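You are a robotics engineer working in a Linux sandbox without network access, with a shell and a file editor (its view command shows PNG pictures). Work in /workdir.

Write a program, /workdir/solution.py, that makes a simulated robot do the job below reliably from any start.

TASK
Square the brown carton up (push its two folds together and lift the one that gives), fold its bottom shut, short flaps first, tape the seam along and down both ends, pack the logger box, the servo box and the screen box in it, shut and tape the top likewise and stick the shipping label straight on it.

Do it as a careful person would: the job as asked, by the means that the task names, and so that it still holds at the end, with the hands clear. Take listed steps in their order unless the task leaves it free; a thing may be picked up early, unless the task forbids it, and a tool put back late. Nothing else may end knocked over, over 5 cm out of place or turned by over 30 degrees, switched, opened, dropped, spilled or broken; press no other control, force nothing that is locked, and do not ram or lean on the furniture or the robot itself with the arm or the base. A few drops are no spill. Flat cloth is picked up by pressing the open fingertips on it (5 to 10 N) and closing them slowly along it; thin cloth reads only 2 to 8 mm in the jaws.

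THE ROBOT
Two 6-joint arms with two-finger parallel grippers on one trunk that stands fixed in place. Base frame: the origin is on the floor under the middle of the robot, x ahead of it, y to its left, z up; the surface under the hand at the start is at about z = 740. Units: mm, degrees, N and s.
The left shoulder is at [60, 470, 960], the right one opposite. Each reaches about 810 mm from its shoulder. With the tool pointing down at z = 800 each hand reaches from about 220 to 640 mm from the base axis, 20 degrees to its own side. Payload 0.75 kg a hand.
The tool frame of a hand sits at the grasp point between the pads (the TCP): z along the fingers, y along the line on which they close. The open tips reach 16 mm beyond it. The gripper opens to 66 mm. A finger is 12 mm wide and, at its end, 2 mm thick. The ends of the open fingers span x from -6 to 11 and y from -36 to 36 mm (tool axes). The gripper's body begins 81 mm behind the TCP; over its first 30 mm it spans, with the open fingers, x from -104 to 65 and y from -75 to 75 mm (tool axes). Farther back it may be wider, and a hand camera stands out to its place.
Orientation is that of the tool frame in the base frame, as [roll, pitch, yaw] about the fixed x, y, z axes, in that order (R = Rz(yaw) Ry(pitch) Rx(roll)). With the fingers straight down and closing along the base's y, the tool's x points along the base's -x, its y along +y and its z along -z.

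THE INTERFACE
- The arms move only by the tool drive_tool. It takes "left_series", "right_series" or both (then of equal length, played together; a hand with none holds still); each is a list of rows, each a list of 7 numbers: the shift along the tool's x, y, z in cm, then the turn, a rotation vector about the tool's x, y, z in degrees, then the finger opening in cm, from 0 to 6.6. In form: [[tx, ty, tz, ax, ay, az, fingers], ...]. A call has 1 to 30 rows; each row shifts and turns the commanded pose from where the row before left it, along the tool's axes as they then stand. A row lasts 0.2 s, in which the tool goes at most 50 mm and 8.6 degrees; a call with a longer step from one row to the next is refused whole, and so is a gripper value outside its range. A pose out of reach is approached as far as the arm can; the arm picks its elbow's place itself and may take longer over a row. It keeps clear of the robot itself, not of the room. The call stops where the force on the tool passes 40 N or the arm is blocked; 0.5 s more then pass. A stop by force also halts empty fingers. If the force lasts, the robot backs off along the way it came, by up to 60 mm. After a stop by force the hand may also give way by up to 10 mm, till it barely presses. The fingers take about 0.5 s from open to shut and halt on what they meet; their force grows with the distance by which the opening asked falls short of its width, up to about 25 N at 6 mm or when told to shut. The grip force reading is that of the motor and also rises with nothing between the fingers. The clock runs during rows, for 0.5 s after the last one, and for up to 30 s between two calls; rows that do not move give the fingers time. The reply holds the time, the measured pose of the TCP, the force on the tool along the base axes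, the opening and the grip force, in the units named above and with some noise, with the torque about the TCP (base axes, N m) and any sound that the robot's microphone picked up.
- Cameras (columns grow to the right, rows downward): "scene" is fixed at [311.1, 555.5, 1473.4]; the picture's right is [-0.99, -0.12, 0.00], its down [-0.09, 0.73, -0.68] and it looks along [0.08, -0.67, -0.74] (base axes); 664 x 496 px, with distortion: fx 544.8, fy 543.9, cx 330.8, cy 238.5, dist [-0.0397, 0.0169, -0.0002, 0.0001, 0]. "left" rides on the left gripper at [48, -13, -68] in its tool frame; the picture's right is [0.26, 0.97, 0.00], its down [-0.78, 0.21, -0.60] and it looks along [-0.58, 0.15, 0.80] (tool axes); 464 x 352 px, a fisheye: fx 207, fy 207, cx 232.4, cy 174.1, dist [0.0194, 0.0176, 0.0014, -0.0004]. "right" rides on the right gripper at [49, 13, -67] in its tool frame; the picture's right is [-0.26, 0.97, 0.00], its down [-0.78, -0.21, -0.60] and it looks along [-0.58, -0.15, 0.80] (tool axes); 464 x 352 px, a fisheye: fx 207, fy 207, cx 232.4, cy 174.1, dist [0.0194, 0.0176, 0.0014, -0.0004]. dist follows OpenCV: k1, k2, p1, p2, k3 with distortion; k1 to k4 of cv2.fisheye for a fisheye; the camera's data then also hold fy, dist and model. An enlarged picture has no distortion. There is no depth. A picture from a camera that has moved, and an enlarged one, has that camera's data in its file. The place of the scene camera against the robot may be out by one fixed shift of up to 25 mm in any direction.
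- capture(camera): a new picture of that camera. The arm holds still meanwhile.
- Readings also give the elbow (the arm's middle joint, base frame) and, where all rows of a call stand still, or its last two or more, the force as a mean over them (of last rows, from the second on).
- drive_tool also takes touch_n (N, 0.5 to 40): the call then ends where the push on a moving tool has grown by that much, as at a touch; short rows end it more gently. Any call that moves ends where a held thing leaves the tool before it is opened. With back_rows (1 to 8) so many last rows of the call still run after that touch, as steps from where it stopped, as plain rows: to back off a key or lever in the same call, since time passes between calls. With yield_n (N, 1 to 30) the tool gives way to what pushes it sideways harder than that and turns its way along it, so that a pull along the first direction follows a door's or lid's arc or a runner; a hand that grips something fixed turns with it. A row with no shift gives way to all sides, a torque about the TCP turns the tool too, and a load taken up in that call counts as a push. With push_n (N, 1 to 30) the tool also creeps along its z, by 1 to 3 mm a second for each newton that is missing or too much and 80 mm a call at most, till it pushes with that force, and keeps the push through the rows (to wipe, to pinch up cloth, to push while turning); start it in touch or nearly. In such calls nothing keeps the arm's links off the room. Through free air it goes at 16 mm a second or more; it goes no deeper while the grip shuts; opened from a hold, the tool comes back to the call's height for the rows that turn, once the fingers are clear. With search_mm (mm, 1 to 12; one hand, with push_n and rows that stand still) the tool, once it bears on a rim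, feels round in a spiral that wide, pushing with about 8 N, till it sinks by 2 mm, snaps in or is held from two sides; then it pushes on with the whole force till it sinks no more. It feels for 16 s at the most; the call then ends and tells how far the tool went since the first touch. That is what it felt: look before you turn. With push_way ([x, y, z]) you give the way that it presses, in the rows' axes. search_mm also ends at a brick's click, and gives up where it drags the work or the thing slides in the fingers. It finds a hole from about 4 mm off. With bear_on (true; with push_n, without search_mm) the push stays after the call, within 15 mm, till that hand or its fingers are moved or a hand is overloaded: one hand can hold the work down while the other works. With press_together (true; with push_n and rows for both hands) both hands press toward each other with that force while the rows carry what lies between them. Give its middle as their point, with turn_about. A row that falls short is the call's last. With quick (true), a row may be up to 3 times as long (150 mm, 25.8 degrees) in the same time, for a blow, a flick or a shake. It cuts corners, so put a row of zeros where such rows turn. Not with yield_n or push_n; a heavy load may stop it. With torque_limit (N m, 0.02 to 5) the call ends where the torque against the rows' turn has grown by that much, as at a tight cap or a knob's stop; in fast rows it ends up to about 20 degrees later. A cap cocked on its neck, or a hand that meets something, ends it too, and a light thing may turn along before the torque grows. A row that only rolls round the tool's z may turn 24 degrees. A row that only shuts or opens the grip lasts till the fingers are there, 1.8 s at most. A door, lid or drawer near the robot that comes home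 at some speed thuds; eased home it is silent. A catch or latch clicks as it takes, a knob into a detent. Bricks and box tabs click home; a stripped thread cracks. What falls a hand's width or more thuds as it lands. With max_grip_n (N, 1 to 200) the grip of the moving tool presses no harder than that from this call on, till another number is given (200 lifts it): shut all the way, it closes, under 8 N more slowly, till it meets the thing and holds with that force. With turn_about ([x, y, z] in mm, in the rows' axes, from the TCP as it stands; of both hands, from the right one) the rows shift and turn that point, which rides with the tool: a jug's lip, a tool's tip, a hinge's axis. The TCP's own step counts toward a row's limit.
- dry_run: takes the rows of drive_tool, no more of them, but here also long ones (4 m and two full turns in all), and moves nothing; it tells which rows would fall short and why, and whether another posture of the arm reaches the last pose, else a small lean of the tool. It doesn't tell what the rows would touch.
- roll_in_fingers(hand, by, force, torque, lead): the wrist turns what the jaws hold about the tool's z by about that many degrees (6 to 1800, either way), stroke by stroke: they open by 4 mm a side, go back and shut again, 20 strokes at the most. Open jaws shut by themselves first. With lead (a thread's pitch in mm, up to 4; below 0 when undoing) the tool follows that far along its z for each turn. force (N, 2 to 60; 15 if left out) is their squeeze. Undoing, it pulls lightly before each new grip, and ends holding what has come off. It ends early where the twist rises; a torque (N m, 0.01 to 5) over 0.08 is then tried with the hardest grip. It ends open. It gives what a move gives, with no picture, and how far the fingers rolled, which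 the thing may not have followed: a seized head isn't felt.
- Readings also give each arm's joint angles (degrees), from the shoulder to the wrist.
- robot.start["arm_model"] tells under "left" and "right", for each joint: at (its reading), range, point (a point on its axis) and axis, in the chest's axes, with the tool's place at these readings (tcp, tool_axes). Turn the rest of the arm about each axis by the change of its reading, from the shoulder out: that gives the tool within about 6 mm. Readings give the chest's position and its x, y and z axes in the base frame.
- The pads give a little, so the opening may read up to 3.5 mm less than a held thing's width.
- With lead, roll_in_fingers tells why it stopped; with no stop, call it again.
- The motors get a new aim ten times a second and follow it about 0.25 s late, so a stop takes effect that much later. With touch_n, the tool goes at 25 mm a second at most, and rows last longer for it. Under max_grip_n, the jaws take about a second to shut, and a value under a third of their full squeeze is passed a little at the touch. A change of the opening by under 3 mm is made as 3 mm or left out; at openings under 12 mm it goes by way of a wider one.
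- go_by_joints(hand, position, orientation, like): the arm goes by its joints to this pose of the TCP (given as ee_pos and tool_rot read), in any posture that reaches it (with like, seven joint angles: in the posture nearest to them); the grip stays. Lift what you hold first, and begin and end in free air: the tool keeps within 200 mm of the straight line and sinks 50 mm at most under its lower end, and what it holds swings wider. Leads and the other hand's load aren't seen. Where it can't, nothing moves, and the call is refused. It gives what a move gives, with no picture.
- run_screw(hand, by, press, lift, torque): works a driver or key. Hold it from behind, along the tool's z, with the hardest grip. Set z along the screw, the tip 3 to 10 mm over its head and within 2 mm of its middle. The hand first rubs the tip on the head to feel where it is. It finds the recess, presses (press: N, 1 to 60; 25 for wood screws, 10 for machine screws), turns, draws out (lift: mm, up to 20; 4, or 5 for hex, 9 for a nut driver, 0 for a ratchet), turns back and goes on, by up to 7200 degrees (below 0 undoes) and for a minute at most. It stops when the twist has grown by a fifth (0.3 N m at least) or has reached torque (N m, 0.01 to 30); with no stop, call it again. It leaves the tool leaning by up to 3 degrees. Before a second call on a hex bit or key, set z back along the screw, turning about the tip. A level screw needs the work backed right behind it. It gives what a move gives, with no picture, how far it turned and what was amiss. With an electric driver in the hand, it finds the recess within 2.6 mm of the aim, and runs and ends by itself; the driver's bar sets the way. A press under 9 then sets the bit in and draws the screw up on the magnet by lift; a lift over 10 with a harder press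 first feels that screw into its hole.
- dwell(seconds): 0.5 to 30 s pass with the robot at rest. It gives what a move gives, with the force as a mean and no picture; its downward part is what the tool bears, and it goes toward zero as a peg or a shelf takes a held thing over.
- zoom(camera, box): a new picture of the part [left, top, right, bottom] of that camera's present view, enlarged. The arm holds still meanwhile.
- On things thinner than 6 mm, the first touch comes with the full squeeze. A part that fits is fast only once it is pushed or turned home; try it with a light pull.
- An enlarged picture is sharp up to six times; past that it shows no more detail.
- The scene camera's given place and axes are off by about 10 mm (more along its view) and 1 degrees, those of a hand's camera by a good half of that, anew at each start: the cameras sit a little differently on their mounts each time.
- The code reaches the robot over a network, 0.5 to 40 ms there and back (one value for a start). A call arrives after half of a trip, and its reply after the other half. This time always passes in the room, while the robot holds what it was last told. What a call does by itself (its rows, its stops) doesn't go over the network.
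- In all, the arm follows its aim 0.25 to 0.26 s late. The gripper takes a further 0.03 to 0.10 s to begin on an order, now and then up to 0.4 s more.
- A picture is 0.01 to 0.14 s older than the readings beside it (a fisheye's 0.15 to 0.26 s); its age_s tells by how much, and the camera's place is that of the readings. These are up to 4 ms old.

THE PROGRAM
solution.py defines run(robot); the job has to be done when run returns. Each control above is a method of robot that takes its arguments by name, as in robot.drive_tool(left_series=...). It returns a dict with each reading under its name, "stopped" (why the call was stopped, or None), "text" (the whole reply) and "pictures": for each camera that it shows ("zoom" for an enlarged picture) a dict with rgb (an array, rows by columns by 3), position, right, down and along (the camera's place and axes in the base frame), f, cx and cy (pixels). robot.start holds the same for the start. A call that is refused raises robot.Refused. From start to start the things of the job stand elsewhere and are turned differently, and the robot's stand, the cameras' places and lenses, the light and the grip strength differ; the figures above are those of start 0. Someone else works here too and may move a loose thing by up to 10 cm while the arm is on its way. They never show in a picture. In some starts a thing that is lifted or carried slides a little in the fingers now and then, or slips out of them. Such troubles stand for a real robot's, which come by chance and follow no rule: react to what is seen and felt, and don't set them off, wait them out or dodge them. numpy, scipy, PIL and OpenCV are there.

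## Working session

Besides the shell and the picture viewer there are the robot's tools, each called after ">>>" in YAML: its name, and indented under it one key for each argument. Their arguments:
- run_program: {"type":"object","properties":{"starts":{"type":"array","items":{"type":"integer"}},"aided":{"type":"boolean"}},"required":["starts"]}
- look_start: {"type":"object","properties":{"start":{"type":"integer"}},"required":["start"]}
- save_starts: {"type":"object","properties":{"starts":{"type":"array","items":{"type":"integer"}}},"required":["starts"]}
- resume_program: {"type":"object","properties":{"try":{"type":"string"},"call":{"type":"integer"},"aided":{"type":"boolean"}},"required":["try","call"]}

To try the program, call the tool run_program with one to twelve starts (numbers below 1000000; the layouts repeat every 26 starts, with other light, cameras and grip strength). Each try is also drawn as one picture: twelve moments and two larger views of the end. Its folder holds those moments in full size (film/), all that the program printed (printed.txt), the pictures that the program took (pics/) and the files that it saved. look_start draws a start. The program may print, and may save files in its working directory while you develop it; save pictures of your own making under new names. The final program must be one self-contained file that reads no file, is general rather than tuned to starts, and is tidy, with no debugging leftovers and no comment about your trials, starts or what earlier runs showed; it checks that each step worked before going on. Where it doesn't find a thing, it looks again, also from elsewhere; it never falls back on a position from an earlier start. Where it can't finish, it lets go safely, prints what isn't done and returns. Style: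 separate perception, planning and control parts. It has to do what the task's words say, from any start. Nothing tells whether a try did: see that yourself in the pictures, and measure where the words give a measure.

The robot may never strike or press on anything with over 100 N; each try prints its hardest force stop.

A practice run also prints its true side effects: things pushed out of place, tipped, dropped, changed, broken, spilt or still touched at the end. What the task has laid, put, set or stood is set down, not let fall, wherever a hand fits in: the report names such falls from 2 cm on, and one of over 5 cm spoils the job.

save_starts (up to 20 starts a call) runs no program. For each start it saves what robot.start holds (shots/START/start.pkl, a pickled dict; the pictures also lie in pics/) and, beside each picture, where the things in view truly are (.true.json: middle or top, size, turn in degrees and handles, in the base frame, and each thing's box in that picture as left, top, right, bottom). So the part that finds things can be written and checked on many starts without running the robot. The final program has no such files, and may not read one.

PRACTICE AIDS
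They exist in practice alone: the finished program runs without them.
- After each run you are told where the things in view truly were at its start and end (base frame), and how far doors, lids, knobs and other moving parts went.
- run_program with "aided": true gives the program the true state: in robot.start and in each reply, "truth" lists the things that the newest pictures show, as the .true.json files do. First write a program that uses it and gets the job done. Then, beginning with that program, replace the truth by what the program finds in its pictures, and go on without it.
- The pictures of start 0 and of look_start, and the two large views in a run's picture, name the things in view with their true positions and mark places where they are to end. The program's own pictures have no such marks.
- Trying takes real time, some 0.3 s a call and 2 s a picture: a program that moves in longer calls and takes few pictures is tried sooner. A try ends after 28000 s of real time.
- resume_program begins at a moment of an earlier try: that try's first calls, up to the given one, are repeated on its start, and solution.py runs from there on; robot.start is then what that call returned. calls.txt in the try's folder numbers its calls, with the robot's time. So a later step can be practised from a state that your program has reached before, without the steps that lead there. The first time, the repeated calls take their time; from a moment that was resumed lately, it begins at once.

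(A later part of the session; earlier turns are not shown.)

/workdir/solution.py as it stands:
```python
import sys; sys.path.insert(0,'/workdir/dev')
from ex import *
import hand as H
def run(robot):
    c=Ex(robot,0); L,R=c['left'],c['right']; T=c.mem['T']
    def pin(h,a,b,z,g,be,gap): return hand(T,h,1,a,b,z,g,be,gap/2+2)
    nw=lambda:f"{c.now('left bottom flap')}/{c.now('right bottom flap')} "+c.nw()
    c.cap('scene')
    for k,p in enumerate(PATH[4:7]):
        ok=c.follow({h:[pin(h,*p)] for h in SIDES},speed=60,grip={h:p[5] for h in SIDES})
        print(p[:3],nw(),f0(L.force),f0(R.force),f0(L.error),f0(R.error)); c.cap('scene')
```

```bash
cd /workdir; ls runs | tail -20; cat dev/shapes.py dev/hand.py dev/base.py
```

```text
051_start0
052_start0
053_start0
054_start0
055_start0
056_start0
057_start0
058_start0
059_start0
060_start0
061_start0
062_start0
063_start0
064_start0
065_start0
066_start0
067_start0
068_start0
069_start0
070_start0
"""models of the things"""
from core import *

BOARD, FLAP = 3.5, 75.0
WALLS = ('front', 'right', 'back', 'left')


def carton_slabs(skew=90., flaps=np.zeros(8)):
    """(pose, half size) of each wall, its bottom flap and its top flap; x runs along the carton, y to its top."""
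    d = vec(cosd(skew), 0, sind(skew)) * 75
    hinges = [-110 * X - d, 110 * X - d, 110 * X + d, -110 * X + d]
    slabs = []
    for i in range(4):
        a, b = hinges[i], hinges[(i + 1) % 4]
        along = unit(b - a)
        inward = cross(along, Y)
        length, height = norm(b - a) / 2, (45.5, 41.7)[i % 2]
        middle = (a + b - inward * BOARD) / 2
        slabs.append((Pose(middle, np.c_[along, Y, inward]), vec(length, height, BOARD / 2)))
        for end, fold in ((-Y, flaps[i]), (Y, flaps[i + 4])):
            out = end * cosd(fold) + inward * sind(fold)
            slabs.append((Pose(middle + end * height + out * FLAP / 2, np.c_[along, out, cross(along, out)]),
                          vec(length - BOARD, FLAP / 2, BOARD / 2)))
    return slabs
from core import *
from scipy.spatial import ConvexHull
from shapes import *
def boxv(x,y,z): return np.array([(a,b,c) for a in x for b in y for c in z],float)
def samples(V,step=1.5):
    H=ConvexHull(V); out=[]
    for s in H.simplices:
        a,b,c=V[s]; n=int(max(norm(b-a),norm(c-a),norm(c-b))/step)+1
        i,j=np.meshgrid(np.arange(n+1),np.arange(n+1)); m=i+j<=n
        out.append(a+np.outer(i[m]/n,b-a)+np.outer(j[m]/n,c-a))
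    P=np.vstack(out); return P[np.unique((P/step*1.5).round(),axis=0,return_index=True)[1]]
FINGER=samples(np.vstack([boxv((-3.5,8.5),(0,2),[16]),boxv((-21,23),(4,20),[-29]),boxv((-28,28),(6.5,28),[-52]),boxv((-19,19),(7,28),[-81])]))
RAIL=samples(np.vstack([boxv((-8,8),(-75,75),[-71]),boxv((-22,22),(-75,75),(-83,-106))]),3); BODY=samples(boxv((-35,30),(-28,28),(-106,-230)),4)
EYE=samples(boxv((20,65),(-24,-2),(-76,-100)),3); D405=samples(np.vstack([boxv([-104],(-25,25),[-102]),boxv([-116],(-25,25),[-125]),boxv([-72],(-25,25),[-146]),boxv([-62],(-25,25),[-122])]),3)
def parts(side,gap):
    m=vec(1,-1,1)
    return dict(fp=FINGER+Y*gap/2,fm=(FINGER+Y*gap/2)*m,rail=RAIL,body=BODY,eye=EYE*(1 if side=='left' else m),d405=D405)
def sdf(P,slab):
    d=np.abs(slab[0].local(P))-slab[1]
    return np.linalg.norm(np.maximum(d,0),axis=1)+np.minimum(d.max(1),0)
NAMES=[f'{w}.{p}' for w in WALLS for p in ('wall','bot','top')]
def near(side,pose,gap,slabs,names=NAMES,lim=8):
    out={}
    for k,P in parts(side,gap).items():
        W=pose.at(P)
        for n,s in zip(names,slabs):
            d=sdf(W,s); i=d.argmin()
            if d[i]<lim: out[k,n]=(round(float(d[i]),1),P[i].round().astype(int).tolist())
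    return out
def placed(B,flaps,skew=90): return [(B@p,h) for p,h in carton_slabs(skew,flaps)]
from scipy.spatial import cKDTree
def cyl(c,r,z): return np.array([(c[0]+r*cosd(a),c[1]+r*sind(a),k) for a in range(0,360,15) for k in z])
GUN=dict(roll=samples(cyl((38,7.5),55,(-25,25)),3),handle=samples(boxv((-153,-23),(-27,-7),(-20,20)),3),roller=samples(cyl((142,-51),11.5,(-25,25)),2),
  blade=samples(boxv((122,132),(-38,-30),(-25,25)),2),plate=samples(np.array([(a,b,k) for a,b in((-40,-25),(-40,35),(70,35),(147,-46),(140,-57),(60,-25)) for k in(-29,-26)],float),3))
def cloud(side,pose,gap): return {k:pose.at(v) for k,v in parts(side,gap).items()}
def apart(A,B):
    return min((round(float(cKDTree(a).query(b[::3])[0].min())),k,l) for k,a in A.items() for l,b in B.items())
"""exploration library"""
import numpy as np, pickle, glob, os, cv2
from scipy.spatial.transform import Rotation as Ro, Slerp
np.set_printoptions(precision=1, suppress=True, linewidth=200)
A=lambda *a: np.array(a,float)
def unit(v): v=np.asarray(v,float); return v/np.linalg.norm(v)
def rpy(r): return Ro.from_euler('xyz',r,degrees=True).as_matrix()
def torpy(R): return Ro.from_matrix(R).as_euler('xyz',degrees=True)
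def rot(ax,deg): return Ro.from_rotvec(unit(ax)*np.radians(deg)).as_matrix()
def Rz(d): return rot([0,0,1],d)
def Ry(d): return rot([0,1,0],d)
def Rx(d): return rot([1,0,0],d)
def rv(R): return np.degrees(Ro.from_matrix(R).as_rotvec())
def frame(z,x=None,y=None):
    z=unit(z)
    if x is not None:
        x=np.asarray(x,float); x=unit(x-z*(x@z)); y=np.cross(z,x)
    else:
        y=np.asarray(y,float); y=unit(y-z*(y@z)); x=np.cross(y,z)
    return np.c_[x,y,z]
DOWN=np.diag([-1.,1,-1])
# ---- kinematics
L1=np.hypot(300,60); L2=300.0; L3=199.7
def ik(side,p,R):
    """all joint solutions [j1,j2,j4,j5,j6,j7] (elbow up)"""
    s=1 if side=='left' else -1
    S=A(60,470*s,960); w=p-R[:,2]*L3-S
    d=np.linalg.norm(w); az=np.degrees(np.arctan2(w[1],w[0]))
    if d>L1+L2-1: return []
    el=np.arctan2(w[2],np.hypot(w[0],w[1]))
    a1=np.arccos((L1**2+d*d-L2**2)/(2*L1*d)); a2=np.arccos((L2**2+d*d-L1**2)/(2*L2*d))
    up=np.degrees(el+a1); fo=np.degrees(el-a2)
    j2=90-11.31-up; j4=90-fo-j2+(-0.0)
    F=Rz(az)@Ry(-fo)   # x along forearm
    T=F.T@R
    z=T[:,2]; out=[]
    for sg in (1,-1):
        j6=sg*np.degrees(np.arccos(np.clip(z[0],-1,1)))
        j5=np.degrees(np.arctan2(sg*z[1],-sg*z[2]))
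        G=(Rx(j5)@Ry(j6)).T@T
        j7=np.degrees(np.arctan2(G[2,1],G[1,1]))
        out.append(A(-s*az,j2,j4,-s*j5,j6,s*-j7*-1*-1))
    return out
class Cam:
    def __init__(s,p):
        s.p=np.array(p['position'],float); s.R=np.c_[p['right'],p['down'],p['along']].astype(float)
        s.f=p['f']; s.fy=p.get('fy',s.f); s.cx=p['cx']; s.cy=p['cy']; s.model=p.get('model'); s.dist=np.array(p.get('dist',[0]*5),float); s.rgb=p.get('rgb')
        s.K=np.array([[s.f,0,s.cx],[0,s.fy,s.cy],[0,0,1.]])
    def pc(s,Q):
        Q=np.atleast_2d(Q)
        if s.model=='fisheye':
            r=np.hypot(Q[:,0],Q[:,1])+1e-9; t=np.arctan2(r,Q[:,2]); k=s.dist
            td=t*(1+k[0]*t**2+k[1]*t**4+k[2]*t**6+k[3]*t**8); x=Q[:,0]/r*td; y=Q[:,1]/r*td
        else:
            x=Q[:,0]/Q[:,2]; y=Q[:,1]/Q[:,2]; k=s.dist; r2=x*x+y*y; g=1+k[0]*r2+k[1]*r2**2+k[4]*r2**3
            x,y=x*g+2*k[2]*x*y+k[3]*(r2+2*x*x), y*g+k[2]*(r2+2*y*y)+2*k[3]*x*y
        return np.c_[s.f*x+s.cx,s.fy*y+s.cy]
    def proj(s,P): return s.pc((np.atleast_2d(P)-s.p)@s.R)
    def rayc(s,uv):
        uv=np.atleast_2d(np.array(uv,float)); x=(uv[:,0]-s.cx)/s.f; y=(uv[:,1]-s.cy)/s.fy
        if s.model=='fisheye':
            td=np.hypot(x,y)+1e-9; t=td.copy(); k=s.dist
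            for _ in range(12): t=td/(1+k[0]*t**2+k[1]*t**4+k[2]*t**6+k[3]*t**8)
            return np.c_[np.sin(t)*x/td,np.sin(t)*y/td,np.cos(t)]
        q=cv2.undistortPoints(uv.reshape(-1,1,2),s.K,s.dist).reshape(-1,2); d=np.c_[q,np.ones(len(q))]
        return d/np.linalg.norm(d,axis=1)[:,None]
    def ray(s,uv): return s.rayc(uv)@s.R.T
    def onz(s,uv,z):
        d=s.ray(uv); return s.p+d*((z-s.p[2])/d[:,2])[:,None]
def loadcam(path):
    import json
    from PIL import Image
    p=json.load(open(path.replace('.png','.json'))); p['rgb']=np.array(Image.open(path).convert('RGB')); return Cam(p)
class Bot:
    def __init__(s,robot):
        s.robot=robot; s.r=dict(robot.start); s.n=0; s.mem={}; s.truth={}
        s.cmd={}; s.grip={}
        st=None
        if robot.start.get('clock',1)>0:
            best=1e9
            for f in sorted(glob.glob('/workdir/runs/*/states.pkl'),key=os.path.getmtime)[-60:]:
                with open(f,'rb') as fh:
                    while True:
                        try: e=pickle.load(fh)
                        except Exception: break
                        d=abs(e['clock']-s.r['clock'])+np.abs(e['pos']-s.key()).sum()*.1
                        if d<=best: best=d; st=e
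            print('resumed; match',round(best,2),'call',st['n'])
        if st: s.cmd,s.grip,s.mem,s.n,s.truth=st['cmd'],st['grip'],st['mem'],st['n'],st['truth']
        else:
            for h in ('left','right'): s.cmd[h]=(s.pos(h),s.rot(h)); s.grip[h]=66.
        s.upd(robot.start)
    def key(s): return np.r_[s.r['left_ee_pos'],s.r['right_ee_pos']]
    def upd(s,r):
        for t in r.get('truth',[]) or []: s.truth[t['name']]=t
    def save(s):
        with open('states.pkl','ab') as f: pickle.dump(dict(clock=s.r['clock'],pos=s.key(),cmd=s.cmd,grip=s.grip,mem=s.mem,n=s.n,truth=s.truth),f)
    def pos(s,h): return np.array(s.r[h+'_ee_pos'],float)
    def rot(s,h): return rpy(s.r[h+'_tool_rot'])
    def force(s,h): return np.array(s.r[h+'_contact_force'],float)
    def call(s,name,**k):
        s.n+=1
        r=getattr(s.robot,name)(**k)
        if 'clock' in r: s.r=r
        s.upd(r)
        return r
    def show(s,tag='',hs=('left','right')):
        t=f'[{s.n}] {tag} t={s.r["clock"]}'
        for h in hs: t+=f' | {h[0].upper()} {s.pos(h)} e{s.pos(h)-s.cmd[h][0]} r{rv(s.rot(h)@s.cmd[h][1].T)} F{s.force(h)} g{s.r[h+"_finger_gap"]}'
        print(t, s.r['stopped'] or '')
    def joints(s,h,p,R,like=None):
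        k=dict(hand=h,position=[float(v) for v in p],orientation=[float(v) for v in torpy(R)])
        if like is not None: k['like']=[float(v) for v in like]
        r=s.call('go_by_joints',**k); s.cmd[h]=(np.array(p,float),R); s.save(); return r
    def move(s,left=None,right=None,v=150,w=35,hold=0,**opt):
        """left/right: waypoint (p,R[,grip]) or list of them (same number); None entries keep"""
        W={h:(x if isinstance(x,list) else [x]) for h,x in (('left',left),('right',right)) if x is not None}
        P={h:[(s.cmd[h][0],s.cmd[h][1],s.grip[h])] for h in W}
        for i in range(max(len(x) for x in W.values())):
            seg={}; n=1
            for h in W:
                p0,R0,g0=P[h][-1]; wp=W[h][min(i,len(W[h])-1)]
                p1=p0 if wp[0] is None else np.array(wp[0],float); R1=R0 if wp[1] is None else wp[1]; g1=wp[2] if len(wp)>2 else g0
                r=rv(R0.T@R1); seg[h]=(p0,R0,p1,r,g1)
                n=max(n,int(np.ceil(np.linalg.norm(p1-p0)/(v*.2)-1e-6)),int(np.ceil(np.linalg.norm(r)/(w*.2)-1e-6)))
            for h,(p0,R0,p1,r,g1) in seg.items():
                for k in range(1,n+1): P[h].append((p0+(p1-p0)*k/n,R0@Ro.from_rotvec(np.radians(r)*k/n).as_matrix(),g1))
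        for h in P: P[h]+=[P[h][-1]]*hold
        N=len(next(iter(P.values())))-1
        for a in range(0,N,30):
            k={}
            for h in P:
                k[h+'_series']=[[*map(float,P[h][i][1].T@(P[h][i+1][0]-P[h][i][0])/10),*map(float,rv(P[h][i][1].T@P[h][i+1][1])),float(P[h][i+1][2])/10] for i in range(a,min(a+30,N))]
            r=s.call('drive_tool',**k,**opt)
            for h in P:
                e=P[h][min(a+30,N)]; s.grip[h]=e[2]
                s.cmd[h]=(s.pos(h),s.rot(h)) if r['stopped'] else e[:2]
            s.save()
            if r['stopped']: print('STOP',r['stopped']); break
        return r
    def gripper(s,h,g,n=1,**opt): return s.move(**{h:[(None,None,g)]*n},**opt)
    def cap(s,c):
        r=s.call('capture',camera=c); s.save(); return Cam(r['pictures'][c])
    def zoom(s,c,box):
        r=s.call('zoom',camera=c,box=[int(b) for b in box]); s.save(); return Cam(r['pictures']['zoom'])
    def zoomat(s,cam,c,P,half):
        u=cam.proj(P)[0]; H,W=cam.rgb.shape[:2]; hx=half; hy=half*.75
        u=np.clip(u,[hx,hy],[W-hx,H-hy])
        return s.zoom(c,[u[0]-hx,u[1]-hy,u[0]+hx,u[1]+hy])
    def T(s,n): return s.truth[n]
    def carton(s):
        t=s.truth; c=t.get('brown carton',{})
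        o=f"   carton {c.get('centre')} yaw {c.get('yaw')} tilt {c.get('tilt')} "
        for n in sorted(t):
            if n.startswith('brown carton ') and 'now' in t[n]: o+=''.join(w[0] for w in n.split()[2:]).upper()+(n.split()[2][1] if 0 else '')+f"={t[n]['now']:.0f} "
        print(o)
```

View /workdir/start0/pics/000_scene.png

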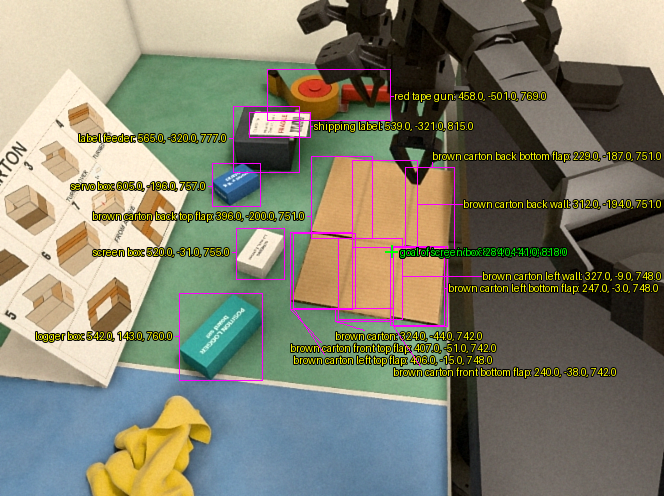

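```bash
cd /workdir && for r in 017 025 036 045 047 049; do echo "=== $r"; cat runs/${r}_start0/solution.py; done
```

```text
=== 017
import sys; sys.path.insert(0,'/workdir/dev')
from dbg import *
def run(robot):
    c=Dev(robot,0); L,R=c['left'],c['right']; K=[]
    tip=lambda p,Rm:Pose(p-Rm[:,2]*16,Rm)
    now=lambda: c.now('left wall')
    bw=c.T('brown carton back wall'); a=vec(*bw['pivot'])-vec(*c.T('brown carton left wall')['centre']); u=unit(a*vec(1,1,0)); v=cross(Z,u); o=vec(*bw['centre'][:2],740)-150*u
    P=lambda a,z,w=0: o+u*a+v*w+Z*z
    tl,tr=48,47
    RL=axes(u*sind(tl)-Z*cosd(tl),x=-v); RR=axes(-u*sind(tr)-Z*cosd(tr),x=-v)
    def log():
        pv=vec(*c.T('brown carton back wall')['pivot']); tp=R.pose.at(0,0,16)
        for A in (L,R): K.append((A.side,A.q,ik(A.side,A.sent,A.q),A.force,A.moment))
        pickle.dump(K,open('K.pkl','wb'))
        return f"{R.force@u:.0f}/{L.force@u:.0f},z{tp[2]-pv[2]:.1f},u{(tp-pv)@u:.0f}:{now()}"
    c.jump('left',tip(P(-130,100),RL)); c.jump('right',tip(P(280,100),RR))
    c.move(dict(left=tip(P(-116,12),RL),right=tip(P(275,12),RR)),grip=dict(left=0,right=0)); c.trim(*SIDES); c.cap('scene')
    c.move(dict(left=tip(P(-116,-2),RL),right=tip(P(275,-2),RR)),speed=30); c.show('down')
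    z0=R.pose.at(0,0,16)[2]-740; print('tip on table',z0,L.pose.at(0,0,16)[2]-740)
    hz=z0+7.5
    c.move(dict(right=tip(P(267,hz),RR)),speed=30); c.trim('right',tol=.6)
    out=[]
    for d in range(0,-60,-3):
        for A in (L,R): A.fix[:3]-=.5*v*(A.error[:3]@v)
        R.fix[2]-=.5*R.error[2]
        c.move(dict(right=tip(P(260+d,hz),RR),left=L.goal+u*(1.5 if d<-8 else 0)),speed=30,relax=False); out.append(log())
        if R.force@u>27 or now()>5: break
    print(*out); c.show('pushed'); out=[]
    for k in range(8):
        c.move(dict(right=R.goal+Z*3),speed=30,relax=False); out.append(log())
    print(*out); c.show('lifted'); c.mem.update(u=u,v=v,o=o); c.cap('scene'); c.carton()
    if now()<5: return
    th=now(); t=R.pose.at(0,0,16); H=t-150*(u*cosd(th)+Z*sind(th))
    L.fix[:]=0; R.fix[:]=0; Lp=L.pose-Z*3
    for th in range(15,100,10):
        c.move(dict(right=tip(H+(150-8)*(u*cosd(th)+Z*sind(th)),RR),left=Lp),speed=40,relax=False); print(th,log(),f0(R.force),f0(R.error))
    c.cap('scene'); c.carton()
    c.move(dict(right=R.goal+Z*15+u*25),speed=30); c.carton()
    c.call('dwell',seconds=3);c.cap('scene'); c.carton()
    c.call('dwell',seconds=20);c.cap('scene'); c.carton()
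=== 025
import sys; sys.path.insert(0,'/workdir/dev')
from dbg import *
import time
def run(robot):
    c=Dev(robot,0); L,R=c['left'],c['right']; u,v=c.mem['u'],c.mem['v']
    tip=lambda p,Rm:Pose(p-Rm[:,2]*16,Rm)
    now=lambda: c.now('left wall')
    c.cap('scene'); th=now(); t=R.pose.at(0,0,16); H=t-150*(u*cosd(th)+Z*sind(th)); print(H,th)
    c.move(dict(left=[L.goal-u*15+Z*15,L.goal-u*120+Z*250]))
    def at(th,r=143):
        tl=np.interp(th,[90,140],[47,5]); return tip(H+r*(u*cosd(th)+Z*sind(th)),axes(-u*sind(tl)-Z*cosd(tl),x=-v))
    def back(top):
        out=[]
        for th in range(top,25,-10):
            c.move(dict(right=at(th,min(143+(top-th)*.7,165))),speed=60,relax=False); out.append(f'{th}:{now()}')
        print(' back',*out)
    for top in (120,):
        for th in range(100,171,10):
            c.move(dict(right=at(th)),speed=40,relax=False); print(th,now(),f0(R.force),f0(R.error),f0(c.T('brown carton')['centre']))
        c.cap('scene'); c.carton(); back(170)
    c.cap('scene'); c.carton()
=== 036
import sys; sys.path.insert(0,'/workdir/dev')
from dbg import *
def run(robot):
    c=Dev(robot,0); L,R=c['left'],c['right']
    c.move(dict(right=R.goal+vec(0,-100,200),left=L.goal+Z*60))
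    B=c.box(); u,v,w=B.R.T
    t=unit(Z-Y)
    def hold(B,gap,tau=8): return {h:B@tip(vec(-SIGN[h]*(113.5+gap+6*sind(tau)),0,25),axes(SIGN[h]*X*cosd(tau)-t*sind(tau),x=-t)) for h in SIDES}
    up=B+Z*80; end=Pose((320,0,740+120.5+35),np.c_[-Y,-Z,X])
    P=[up]+[up.toward(end,k/8) for k in range(1,9)]
    for h in SIDES:
        m,q=posture(h,[hold(p,0)[h] for p in [B]+P]); print(h,m,q); c.jump(h,hold(B,25)[h]+Z*90,q)
    c.move(hold(B,12),grip=dict(left=66,right=66)); c.trim(*SIDES); c.move(hold(B,0),speed=30)
    for h in SIDES: c[h].push=(SIGN[h]*u*10,16*Z)
    c.move(hold(B,0),speed=30); c.show(f'clamped')
    c.move({h:[hold(p,0)[h] for p in P] for h in SIDES},speed=100,spin=30); c.show('up'); c.box()
    end=end-Z*35
    c.move(hold(end,0),speed=50); c.show('down'); c.box()
    for h in SIDES: c[h].push=(0*u,16*Z)
    c.move(hold(end,0),speed=50); c.move(hold(end,30),speed=80); B=c.box(); u,v,w=B.R.T
    def arc(H,n):
        def at(phi):
            r=np.interp(phi,[0,90,135],[62,62,50]); d=Z*cosd(phi)+n*sind(phi); o=Z*sind(phi)-n*cosd(phi); a=np.interp(phi,[0,45,90,135],[82,50,42,28])
            return tip(H+d*r+o*np.interp(phi,[45,90],[2.5,6]),axes(-Z*cosd(a)+n*sind(a),x=-n))
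        return at
    A=dict(left=arc(B.at(-111.75,-41.7,0),u),right=arc(B.at(111.75,-41.7,0),-u))
    for h in SIDES: print(posture(h,[A[h](p) for p in range(-20,140,20)],c[h].q))
    c.move({h:A[h](-15) for h in SIDES},grip=dict(left=56,right=56)); c.trim(*SIDES); c.cap('scene')
    nw=lambda:f"{c.now('left bottom flap')}/{c.now('right bottom flap')}"
    for p in range(0,146,9):
        ok=c.follow({h:[A[h](p)] for h in SIDES},speed=60); print(p,nw(),c.now('left wall'),f0(L.force),f0(R.force),f0(L.fix[:3]),f0(R.fix[:3]))
        if not ok or max(L.force[2],R.force[2])>22: break
    c.box()
    for h in SIDES: c[h].fix[:]=0
    c.move({h:[A[h](q) for q in range(p,50,-15)] for h in SIDES},speed=60)
    c.move({h:c[h].goal+Z*70+SIGN[h]*Y*50 for h in SIDES}); c.box()
=== 045
import sys; sys.path.insert(0,'/workdir/dev')
from dbg import *
def run(robot):
    c=Dev(robot,0); L,R=c['left'],c['right']
    B=c.box(); u,v,w=B.R.T; T=Pose(B.at(0,-45.5,0),axes(Z,x=w)); c.mem['T']=T
    def hand(h,way,a,b,z,g,be,off=0):
        b,be,off=b*way,be*way,off*way
        n=SIGN[h]*Y; up=Z*cosd(be)+X*sind(be)
        return T@tip(vec(b,SIGN[h]*a,z)+off*cross(Y,up),axes(-up*cosd(g)-n*sind(g),x=-n))
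    def pin(h,a,b,z,g,be,gap): return hand(h,-1,a,b,z,g,be,gap/2+2)
    path=[(135,56,56,32,-38,66),(116,56,55,30,-38,66),(106,57,54,28,-38,66),(95,58,49,26,-38,66),(85,60,44,24,-38,66),(77,61,35,22,-38,66),(70,62,27,20,-38,66),(66,62,18,20,-38,66),(63,62,8,20,-38,66),(60,63,-3,20,-38,66),
      (58,67,-4,20,-40,60),(57,71,-4,20,-41,50),(56,73,-4,20,-42,40),(55,73,-4,20,-43,29),(54,73,-4,20,-44,19),(52,73,-4,20,-46,9)]
    c.move({h:c[h].goal+Z*70-SIGN[h]*u*20 for h in SIDES},grip=dict(left=66,right=66))
    for h in SIDES:
        m,q=posture(h,[pin(h,*p) for p in path]); c.jump(h,pin(h,160,56,70,32,-38,66),q)
    c.move({h:pin(h,*path[0]) for h in SIDES}); c.trim(*SIDES); c.cap('scene')
    nw=lambda:f"{c.now('left bottom flap')}/{c.now('right bottom flap')} long {c.now('front bottom flap')}/{c.now('back bottom flap')} sw {c.now('back top flap')} {c.now('left wall')} {f0(c.T('brown carton back wall')['centre'])}"
    for k,p in enumerate(path[1:]):
        ok=c.follow({h:[pin(h,*p)] for h in SIDES},speed=60,grip={h:p[5] for h in SIDES})
        if not ok and 'left the tool' in c.reply['stopped']: ok=c.follow({h:[pin(h,*p)] for h in SIDES},speed=60,grip={h:p[5] for h in SIDES})
        if k>5: print(p[1:3],nw(),f0(L.force),f0(R.force),f0(L.fix[:3]),f0(R.fix[:3]),f1([L.gap,R.gap,L.squeeze]))
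        if not ok or max(L.force[2],R.force[2])>28: return
    c.box()
    R.fix[:]=0; g=R.goal
    c.move(dict(right=g),grip=dict(right=24),wait=2); c.move(dict(right=g-g.R[:,2]*100),speed=80); print(nw())
    def press(h,way,psi,gap,lean,lift=0,r=57):
        return hand(h,way,65,76.75-r*sind(psi)+(2+lift)*cosd(psi),r*cosd(psi)+(2+lift)*sind(psi),12,lean*(1-psi/90),-gap/2)
    first=lambda p,l=0:press('right',-1,p,28,10,l)
    c.move(dict(right=[first(40,6)+Z*70,first(40,6)]),grip=dict(right=28)); c.trim('right'); c.move(dict(right=first(42)),speed=30); print(nw())
    L.fix[:]=0; g=L.goal
    c.move(dict(left=g),grip=dict(left=24),wait=2); print(nw()); c.move(dict(left=g-g.R[:,2]*100),speed=80); print(nw())
    for p in range(50,91,10):
        c.follow(dict(right=[first(p)]),speed=60); print(p,nw(),f0(R.force),f0(R.fix[:3]))
    c.move(dict(right=press('right',-1,90,0,0)),grip=dict(right=0),speed=20,relax=False)
    second=lambda p,l=0:press('left',1,p,38,25,l)
    c.move(dict(left=[second(0,10)+Z*50,second(0,10)]),grip=dict(left=38)); c.trim('left')
    for p in range(0,91,10):
        c.follow(dict(left=[second(p)]),speed=60); print(p,nw(),f0(L.force),f0(L.fix[:3]))
    c.box()
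    L.fix[2]-=3; c.move(dict(left=None),relax=False)
    R.fix[:]=0; c.move(dict(right=R.goal+vec(0,-100,100))); c.box(); c.show()
=== 047
import sys; sys.path.insert(0,'/workdir/dev')
from dbg import *
def run(robot):
    c=Dev(robot,0); L,R=c['left'],c['right']
    B=c.box(); u,v,w=B.R.T; T=Pose(B.at(0,-45.5,0),axes(Z,x=w)); c.mem['T']=T
    nw=lambda:f"{c.now('left bottom flap')}/{c.now('right bottom flap')} long {c.now('front bottom flap')}/{c.now('back bottom flap')} sw {c.now('back top flap')} {c.now('left wall')} {f0(c.T('brown carton back wall')['centre'])}"
    def iron(h,way,psi,al,lift=0,out=0,side=0,e=12):
        n=SIGN[h]*Y; up=Z*cosd(al)+way*X*sind(al); Rm=axes(-n*cosd(e)-up*sind(e),x=X)
        p=n*(104+out)+way*X*(76.75-75*sind(psi)+1.75*cosd(psi)+side)+Z*(75*cosd(psi)+1.75*sind(psi)+lift)
        return T@Pose(p-Rm@vec(0,-27*np.sign(Rm[2,1]),-48),Rm)
    def leave(h):
        c[h].fix[:]=0; g=c[h].goal; n=-SIGN[h]*u
        out=g.R[:,1]*np.sign(g.R[2,1]); z=g.R[:,2]; g=g+out*7-z*4
        c.move({h:g},grip={h:32},speed=25,wait=1); print('open',nw(),c[h].gap); c.move({h:g-z*28},speed=60); print('up',nw())
        c.move({h:[g-z*36+n*50,g-z*36+n*120+Z*15]},speed=80); print('left off',h,nw())
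    leave('right')
    first=lambda p,l=0,o=0:iron('right',-1,p,0,l,o)
    c.move(dict(right=[first(39,30,90),first(39,12)]),grip=dict(right=0)); c.trim('right'); R.push=(-7*Z,vec(0,0,-48)); c.move(dict(right=first(41)),speed=30,relax=False); print(nw(),f0(R.force))
    leave('left')
    for p in range(50,91,10):
        c.follow(dict(right=[first(p)]),speed=60); print(p,nw(),f0(R.force),f0(R.fix[:3]))
    if c.now('front bottom flap')<70: return
    c.move(dict(right=iron('right',-1,90,0,side=36)),speed=40,relax=False); print(nw())
    second=lambda p,l=0,o=0:iron('left',1,p,np.interp(p,[20,70],[15,0]),l,o,np.interp(p,[0,20],[-8,0]))
    c.move(dict(left=[second(0,30,90),second(0,10)]),grip=dict(left=0)); c.trim('left')
    for p in (0,5,10,16,23,30,40,50,60,70,80,90):
        c.follow(dict(left=[second(p)]),speed=60); print(p,nw(),f0(L.force),f0(L.fix[:3]))
    c.box()
    L.fix[2]-=3; c.move(dict(left=None),relax=False)
    R.fix[:]=0; c.move(dict(right=R.goal+vec(0,-100,100))); c.box(); c.show()
=== 049
import sys; sys.path.insert(0,'/workdir/dev')
from dbg import *
def run(robot):
    c=Dev(robot,0); L,R=c['left'],c['right']
    B=c.box(); u,v,w=B.R.T; T=Pose(B.at(0,-45.5,0),axes(Z,x=w)); c.mem['T']=T
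    nw=lambda:f"{c.now('left bottom flap')}/{c.now('right bottom flap')} long {c.now('front bottom flap')}/{c.now('back bottom flap')} sw {c.now('back top flap')} {c.now('left wall')} {f0(c.T('brown carton back wall')['centre'])}"
    def iron(way,psi,e,s,a,lift=0):
        Rm=axes(X*cosd(e)-Z*sind(e),x=Y)
        p=Y*a+way*X*(76.75-75*sind(psi)+1.75*cosd(psi))+Z*(75*cosd(psi)+1.75*sind(psi)+lift)
        return T@Pose(p-Rm@vec(0,-(35+.4*s),16-s),Rm)
    def leave(h):
        c[h].fix[:]=0; g=c[h].goal; n=-SIGN[h]*u
        out=g.R[:,1]*np.sign(g.R[2,1]); z=g.R[:,2]; g=g+out*7-z*4
        go({h:g},grip={h:32},speed=25,wait=1); go({h:g-z*28},speed=60)
        go({h:[g-z*36+n*50,g-z*36+n*120+Z*15,g-z*36+n*140+Z*100]},speed=80); print('left off',h,nw())
    def go(p,**k):
        while not c.move(p,**k) and 'left the tool' in c.reply['stopped']: p={h:(q[-1] if isinstance(q,list) else q) for h,q in p.items()}
    leave('left')
    first=lambda p,l=0:iron(-1,p,23,20,25,l)
    P=[first(39,80)+Y*130,first(39,30),first(39,10)]
    L.grip=66; go(dict(left=None)); c.jump('left',P[0],posture('left',P)[1])
    go(dict(left=P[1:])); c.trim('left'); L.push=(-7*Z,vec(0,-43,0)); go(dict(left=first(41)),speed=30,relax=False); print(nw(),f0(L.force))
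    leave('right')
    for p in range(50,91,10):
        c.follow(dict(left=[first(p)]),speed=60); print(p,nw(),f0(L.force),f0(L.fix[:3]))
    if c.now('front bottom flap')<70: return
    L.push=(0*Z,Z); L.fix[:]=0; go(dict(left=[first(70),first(50),first(40,15)]),speed=60); 
    B=c.box(); T=Pose(B.at(0,-45.5,0),axes(Z,x=B.R[:,2]))
    second=lambda p,l=0:iron(1,p,np.interp(p,[25,90],[38,26]),np.interp(p,[0,90],[25,25]),0,l)
    go(dict(left=[first(40,50),second(0,25),second(0,6)])); c.trim('left')
    for p in (0,6,12,18,24,30,40,50,60,70,80,90):
        L.push=(-Z*np.interp(p,[15,45,60,75],[14,7,6,11]),vec(0,-45,-9)); z=L.fix[2]
        c.follow(dict(left=[second(p,np.interp(p,[15,40],[-2,0]))]),speed=60)
        if p<30: L.fix[2]=z
        print(p,nw(),f0(L.force),f0(L.fix[:3]),f1(L.error[:3]),L.gap)
    B=c.box(); c.mem['T']=T=Pose(B.at(0,-45.5,0),axes(Z,x=B.R[:,2])); c.done(); c.show()
```

```bash
cd /workdir && for r in 063 064 065 068; do echo "=== $r"; cat runs/${r}_start0/solution.py; done; cat runs/068_start0/printed.txt | cut -c1-220
```

```text
=== 063
import sys; sys.path.insert(0,'/workdir/dev')
from ex import *
def run(robot):
    c=Ex(robot,0); L,R=c['left'],c['right']; T=c.mem['T']
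    c.shut(-30)
    T=c.top()
    if c.now('front bottom flap')<80: return
    P=[R.goal+Z*120,R.goal+vec(40,60,200),c.gp(60,140,20,110),c.gp(140,70,40,50),c.gp(145,20,70)]; print(posture('right',P,R.q))
    c.move(dict(right=P),speed=120); c.trim('right'); c.cap('scene'); c.gun(); c.show()
    c.move(dict(right=c.gp(140,-45,76)),speed=60); c.trim('right'); c.pic((0,113,0),70); c.gun(); print(c.nw(),f1(c.roller()))
    for a in (132,128,125,122):
        c.move(dict(right=c.gp(a,-45,76)),speed=30,relax=False); print(a,c.nw(),f1(c.roller()),f0(R.force))
    c.pic((0,113,0),70); c.gun()
    for z in (-35,-20):
        c.move(dict(right=c.gp(122,z,76)),speed=30,relax=False); print(z,c.nw(),f1(c.roller()),f0(R.force))
    c.pic((0,113,0),70); c.gun()
=== 064
import sys; sys.path.insert(0,'/workdir/dev')
from ex import *
def run(robot):
    c=Ex(robot,0); L,R=c['left'],c['right']; T=c.mem['T']
    st=lambda t:print(t,c.nw(),f1(c.roller()),f0(R.force),f0(L.force),f1(L.error[:3]))
    for a in (119,116,113,110):
        c.move(dict(right=c.gp(a,-45,76)),speed=30,relax=False); st(a)
        if 'rip' in c.reply['text']: break
    c.pic((0,113,0),70); c.gun()
    for z in (-35,-20):
        c.move(dict(right=c.gp(a,z,76)),speed=30,relax=False); st(z)
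    c.pic((0,113,0),70); c.gun()
=== 065
import sys; sys.path.insert(0,'/workdir/dev')
from ex import *
def run(robot):
    c=Ex(robot,0); L,R=c['left'],c['right']; T=c.mem['T']
    st=lambda t:print(t,c.nw(),f1(c.roller()),f0(R.force),f0(L.force),f1(R.error[3:]))
    def roll(a,z,ph,n,f=8):
        R.push=(-T.R@vec(0,cosd(n),sind(n))*f,I.at(ROLLER)); c.move(dict(right=c.gp(a,z,ph)),speed=40,relax=False); st((a,z))
    roll(124,-5,76,0)
    for n in (30,60,90): roll(round(110+14*cosd(n)),round(1+13*sind(n)),76,n)
    roll(80,14,76,90); roll(50,14,76,90); c.pic((0,80,0),70)
    L.push=(0*Z,Z); L.fix[:]=0; L.goal=L.pose
    c.move(dict(left=L.goal+Z*25),speed=50); st('lift'); c.move(dict(left=c.hold(-60,-30,30)),speed=100); st('away')
    roll(10,14,65,90); roll(-30,14,55,90); T=c.top()
    c.move(dict(left=[c.hold(-60,70,30),c.hold(30,70,20)]),speed=100); c.trim('left')
    L.push=(-Z*10,vec(0,-43,0)); c.move(dict(left=c.hold(30,70,0)),speed=30,relax=False); st('held')
    roll(-70,14,45,90); roll(-108,14,40,90); c.pic((0,-30,0),90)
    for n in (120,150,180): roll(round(-110+14*cosd(n)),round(1+13*sind(n)),38,n)
    for z in (-20,-45,-68): roll(-124,z,38,180)
    c.pic((0,-60,0),90); c.gun()
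    for ph in (44,50,56,62): roll(-124,-68,ph,180)
    c.pic((0,-60,0),90); c.gun()
=== 068
import sys; sys.path.insert(0,'/workdir/dev')
from ex import *
def run(robot):
    c=Ex(robot,0); L,R=c['left'],c['right']
    c.move({h:c[h].goal+Z*140+SIGN[h]*Y*30 for h in SIDES},grip=dict(left=66,right=66))
    T=c.top(); c.carry(T,Pose((318,-120,T.p[2]),turn(-42*Z))); T=c.top(); u=-T.R[:,1]
    def hand(h,way,a,b,z,g,be,off=0):
        b,be,off=b*way,be*way,off*way
        n=SIGN[h]*Y; up=Z*cosd(be)+X*sind(be)
        return T@tip(vec(b,SIGN[h]*a,z)+off*cross(Y,up),axes(-up*cosd(g)-n*sind(g),x=-n))
    def pin(h,a,b,z,g,be,gap): return hand(h,1,a,b,z,g,be,gap/2+2)
    path=[(135,56,56,32,-38,66),(116,56,55,30,-38,66),(106,57,54,28,-38,66),(95,58,49,26,-38,66),(85,60,44,24,-38,66),(77,61,35,22,-38,66),(70,62,27,20,-38,66),(66,62,18,20,-38,66),(63,62,8,20,-38,66),(60,63,-3,20,-38,66),
      (58,67,-4,20,-40,60),(57,71,-4,20,-41,50),(56,73,-4,20,-42,40),(55,73,-4,20,-43,29),(54,73,-4,20,-44,19),(52,73,-4,20,-46,9)]
    c.move({h:None for h in SIDES},grip=dict(left=66,right=66))
    for h in ('right','left'):
        m,q=posture(h,[pin(h,*p) for p in path]); print(h,m,q); c.jump(h,pin(h,160,56,110,32,-38,66),q)
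    c.move({h:[pin(h,160,56,70,32,-38,66),pin(h,*path[0])] for h in SIDES}); c.trim(*SIDES); c.cap('scene')
    nw=lambda:f"{c.now('left bottom flap')}/{c.now('right bottom flap')} "+c.nw()
    for k,p in enumerate(path[1:]):
        ok=c.follow({h:[pin(h,*p)] for h in SIDES},speed=60,grip={h:p[5] for h in SIDES})
        if not ok and 'left the tool' in c.reply['stopped']: ok=c.follow({h:[pin(h,*p)] for h in SIDES},speed=60,grip={h:p[5] for h in SIDES})
        if k>3: print(p[1:3],nw(),f0(L.force),f0(R.force),f0(L.fix[:3]),f0(R.fix[:3]),f1([L.gap,R.gap,L.squeeze]))
        if not ok or max(L.force[2],R.force[2])>28: return
    c.box()
resumed; match 0.41 call 92
     box [326 -3 861] u[0.02, -1.0, 0.0] v[0.0, -0.0, -1.0] th90 bot(f,r,b,l) 0 -0 0 0 top - -0 0 0 res 0.7
carry 23.968766453809394 [ 67.9  31.8  46.8   0.  101.4 -23.1] [-1, -1]
[102] pinched | R [250 -2 963] e[0 2 0 0 -0 -0] F[-2 -6 0] g2
2.5 25.2
     box [316 -118 874] u[-0.66, -0.75, 0.0] v[-0.04, 0.03, -1.0] th89 bot(f,r,b,l) -2 -0 0 0 top 0 - 1 0 res 1.3
     box [315 -118 861] u[-0.65, -0.76, -0.0] v[0.0, -0.0, -1.0] th88 bot(f,r,b,l) -0 -0 0 0 top 0 -0 - 0 res 0.7
right 35.66360993774264 [ 68.9 -25.6 140.9 124.9 -54.7  38. ]
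left 20.99627485483959 [43.8 43.1 48.8 37.6 55.2 69. ]
(61, 35) 10.1/1.1 long -8.1/-1.4 sw -0.1 26.6 [390 -235 861] y-91.0 [-10 20 2] [-7 -11 -1] [-20 -10 -7] [0 2 1] [65.1 65.8 0.1]
(62, 27) 4.8/-1.0 long -3.1/-1.3 sw -0.2 26.4 [400 -215 863] y-79.0 [2 -1 4] [-3 -8 1] [-12 -6 -1] [-2 4 -0] [65.5 66.0 0.0]
(62, 18) 3.4/-0.5 long -2.0/-1.3 sw -0.1 23.5 [398 -217 861] y-78.0 [-12 20 -2] [-4 -12 14] [-6 -3 2] [-5 6 -6] [65.5 66.1 0.1]
(62, 8) 2.1/0.8 long -0.9/-1.3 sw 0.5 20.5 [398 -217 861] y-78.0 [2 -3 5] [-2 -9 31] [-4 -2 2] [-12 7 -17] [65.5 66.1 0.1]
```

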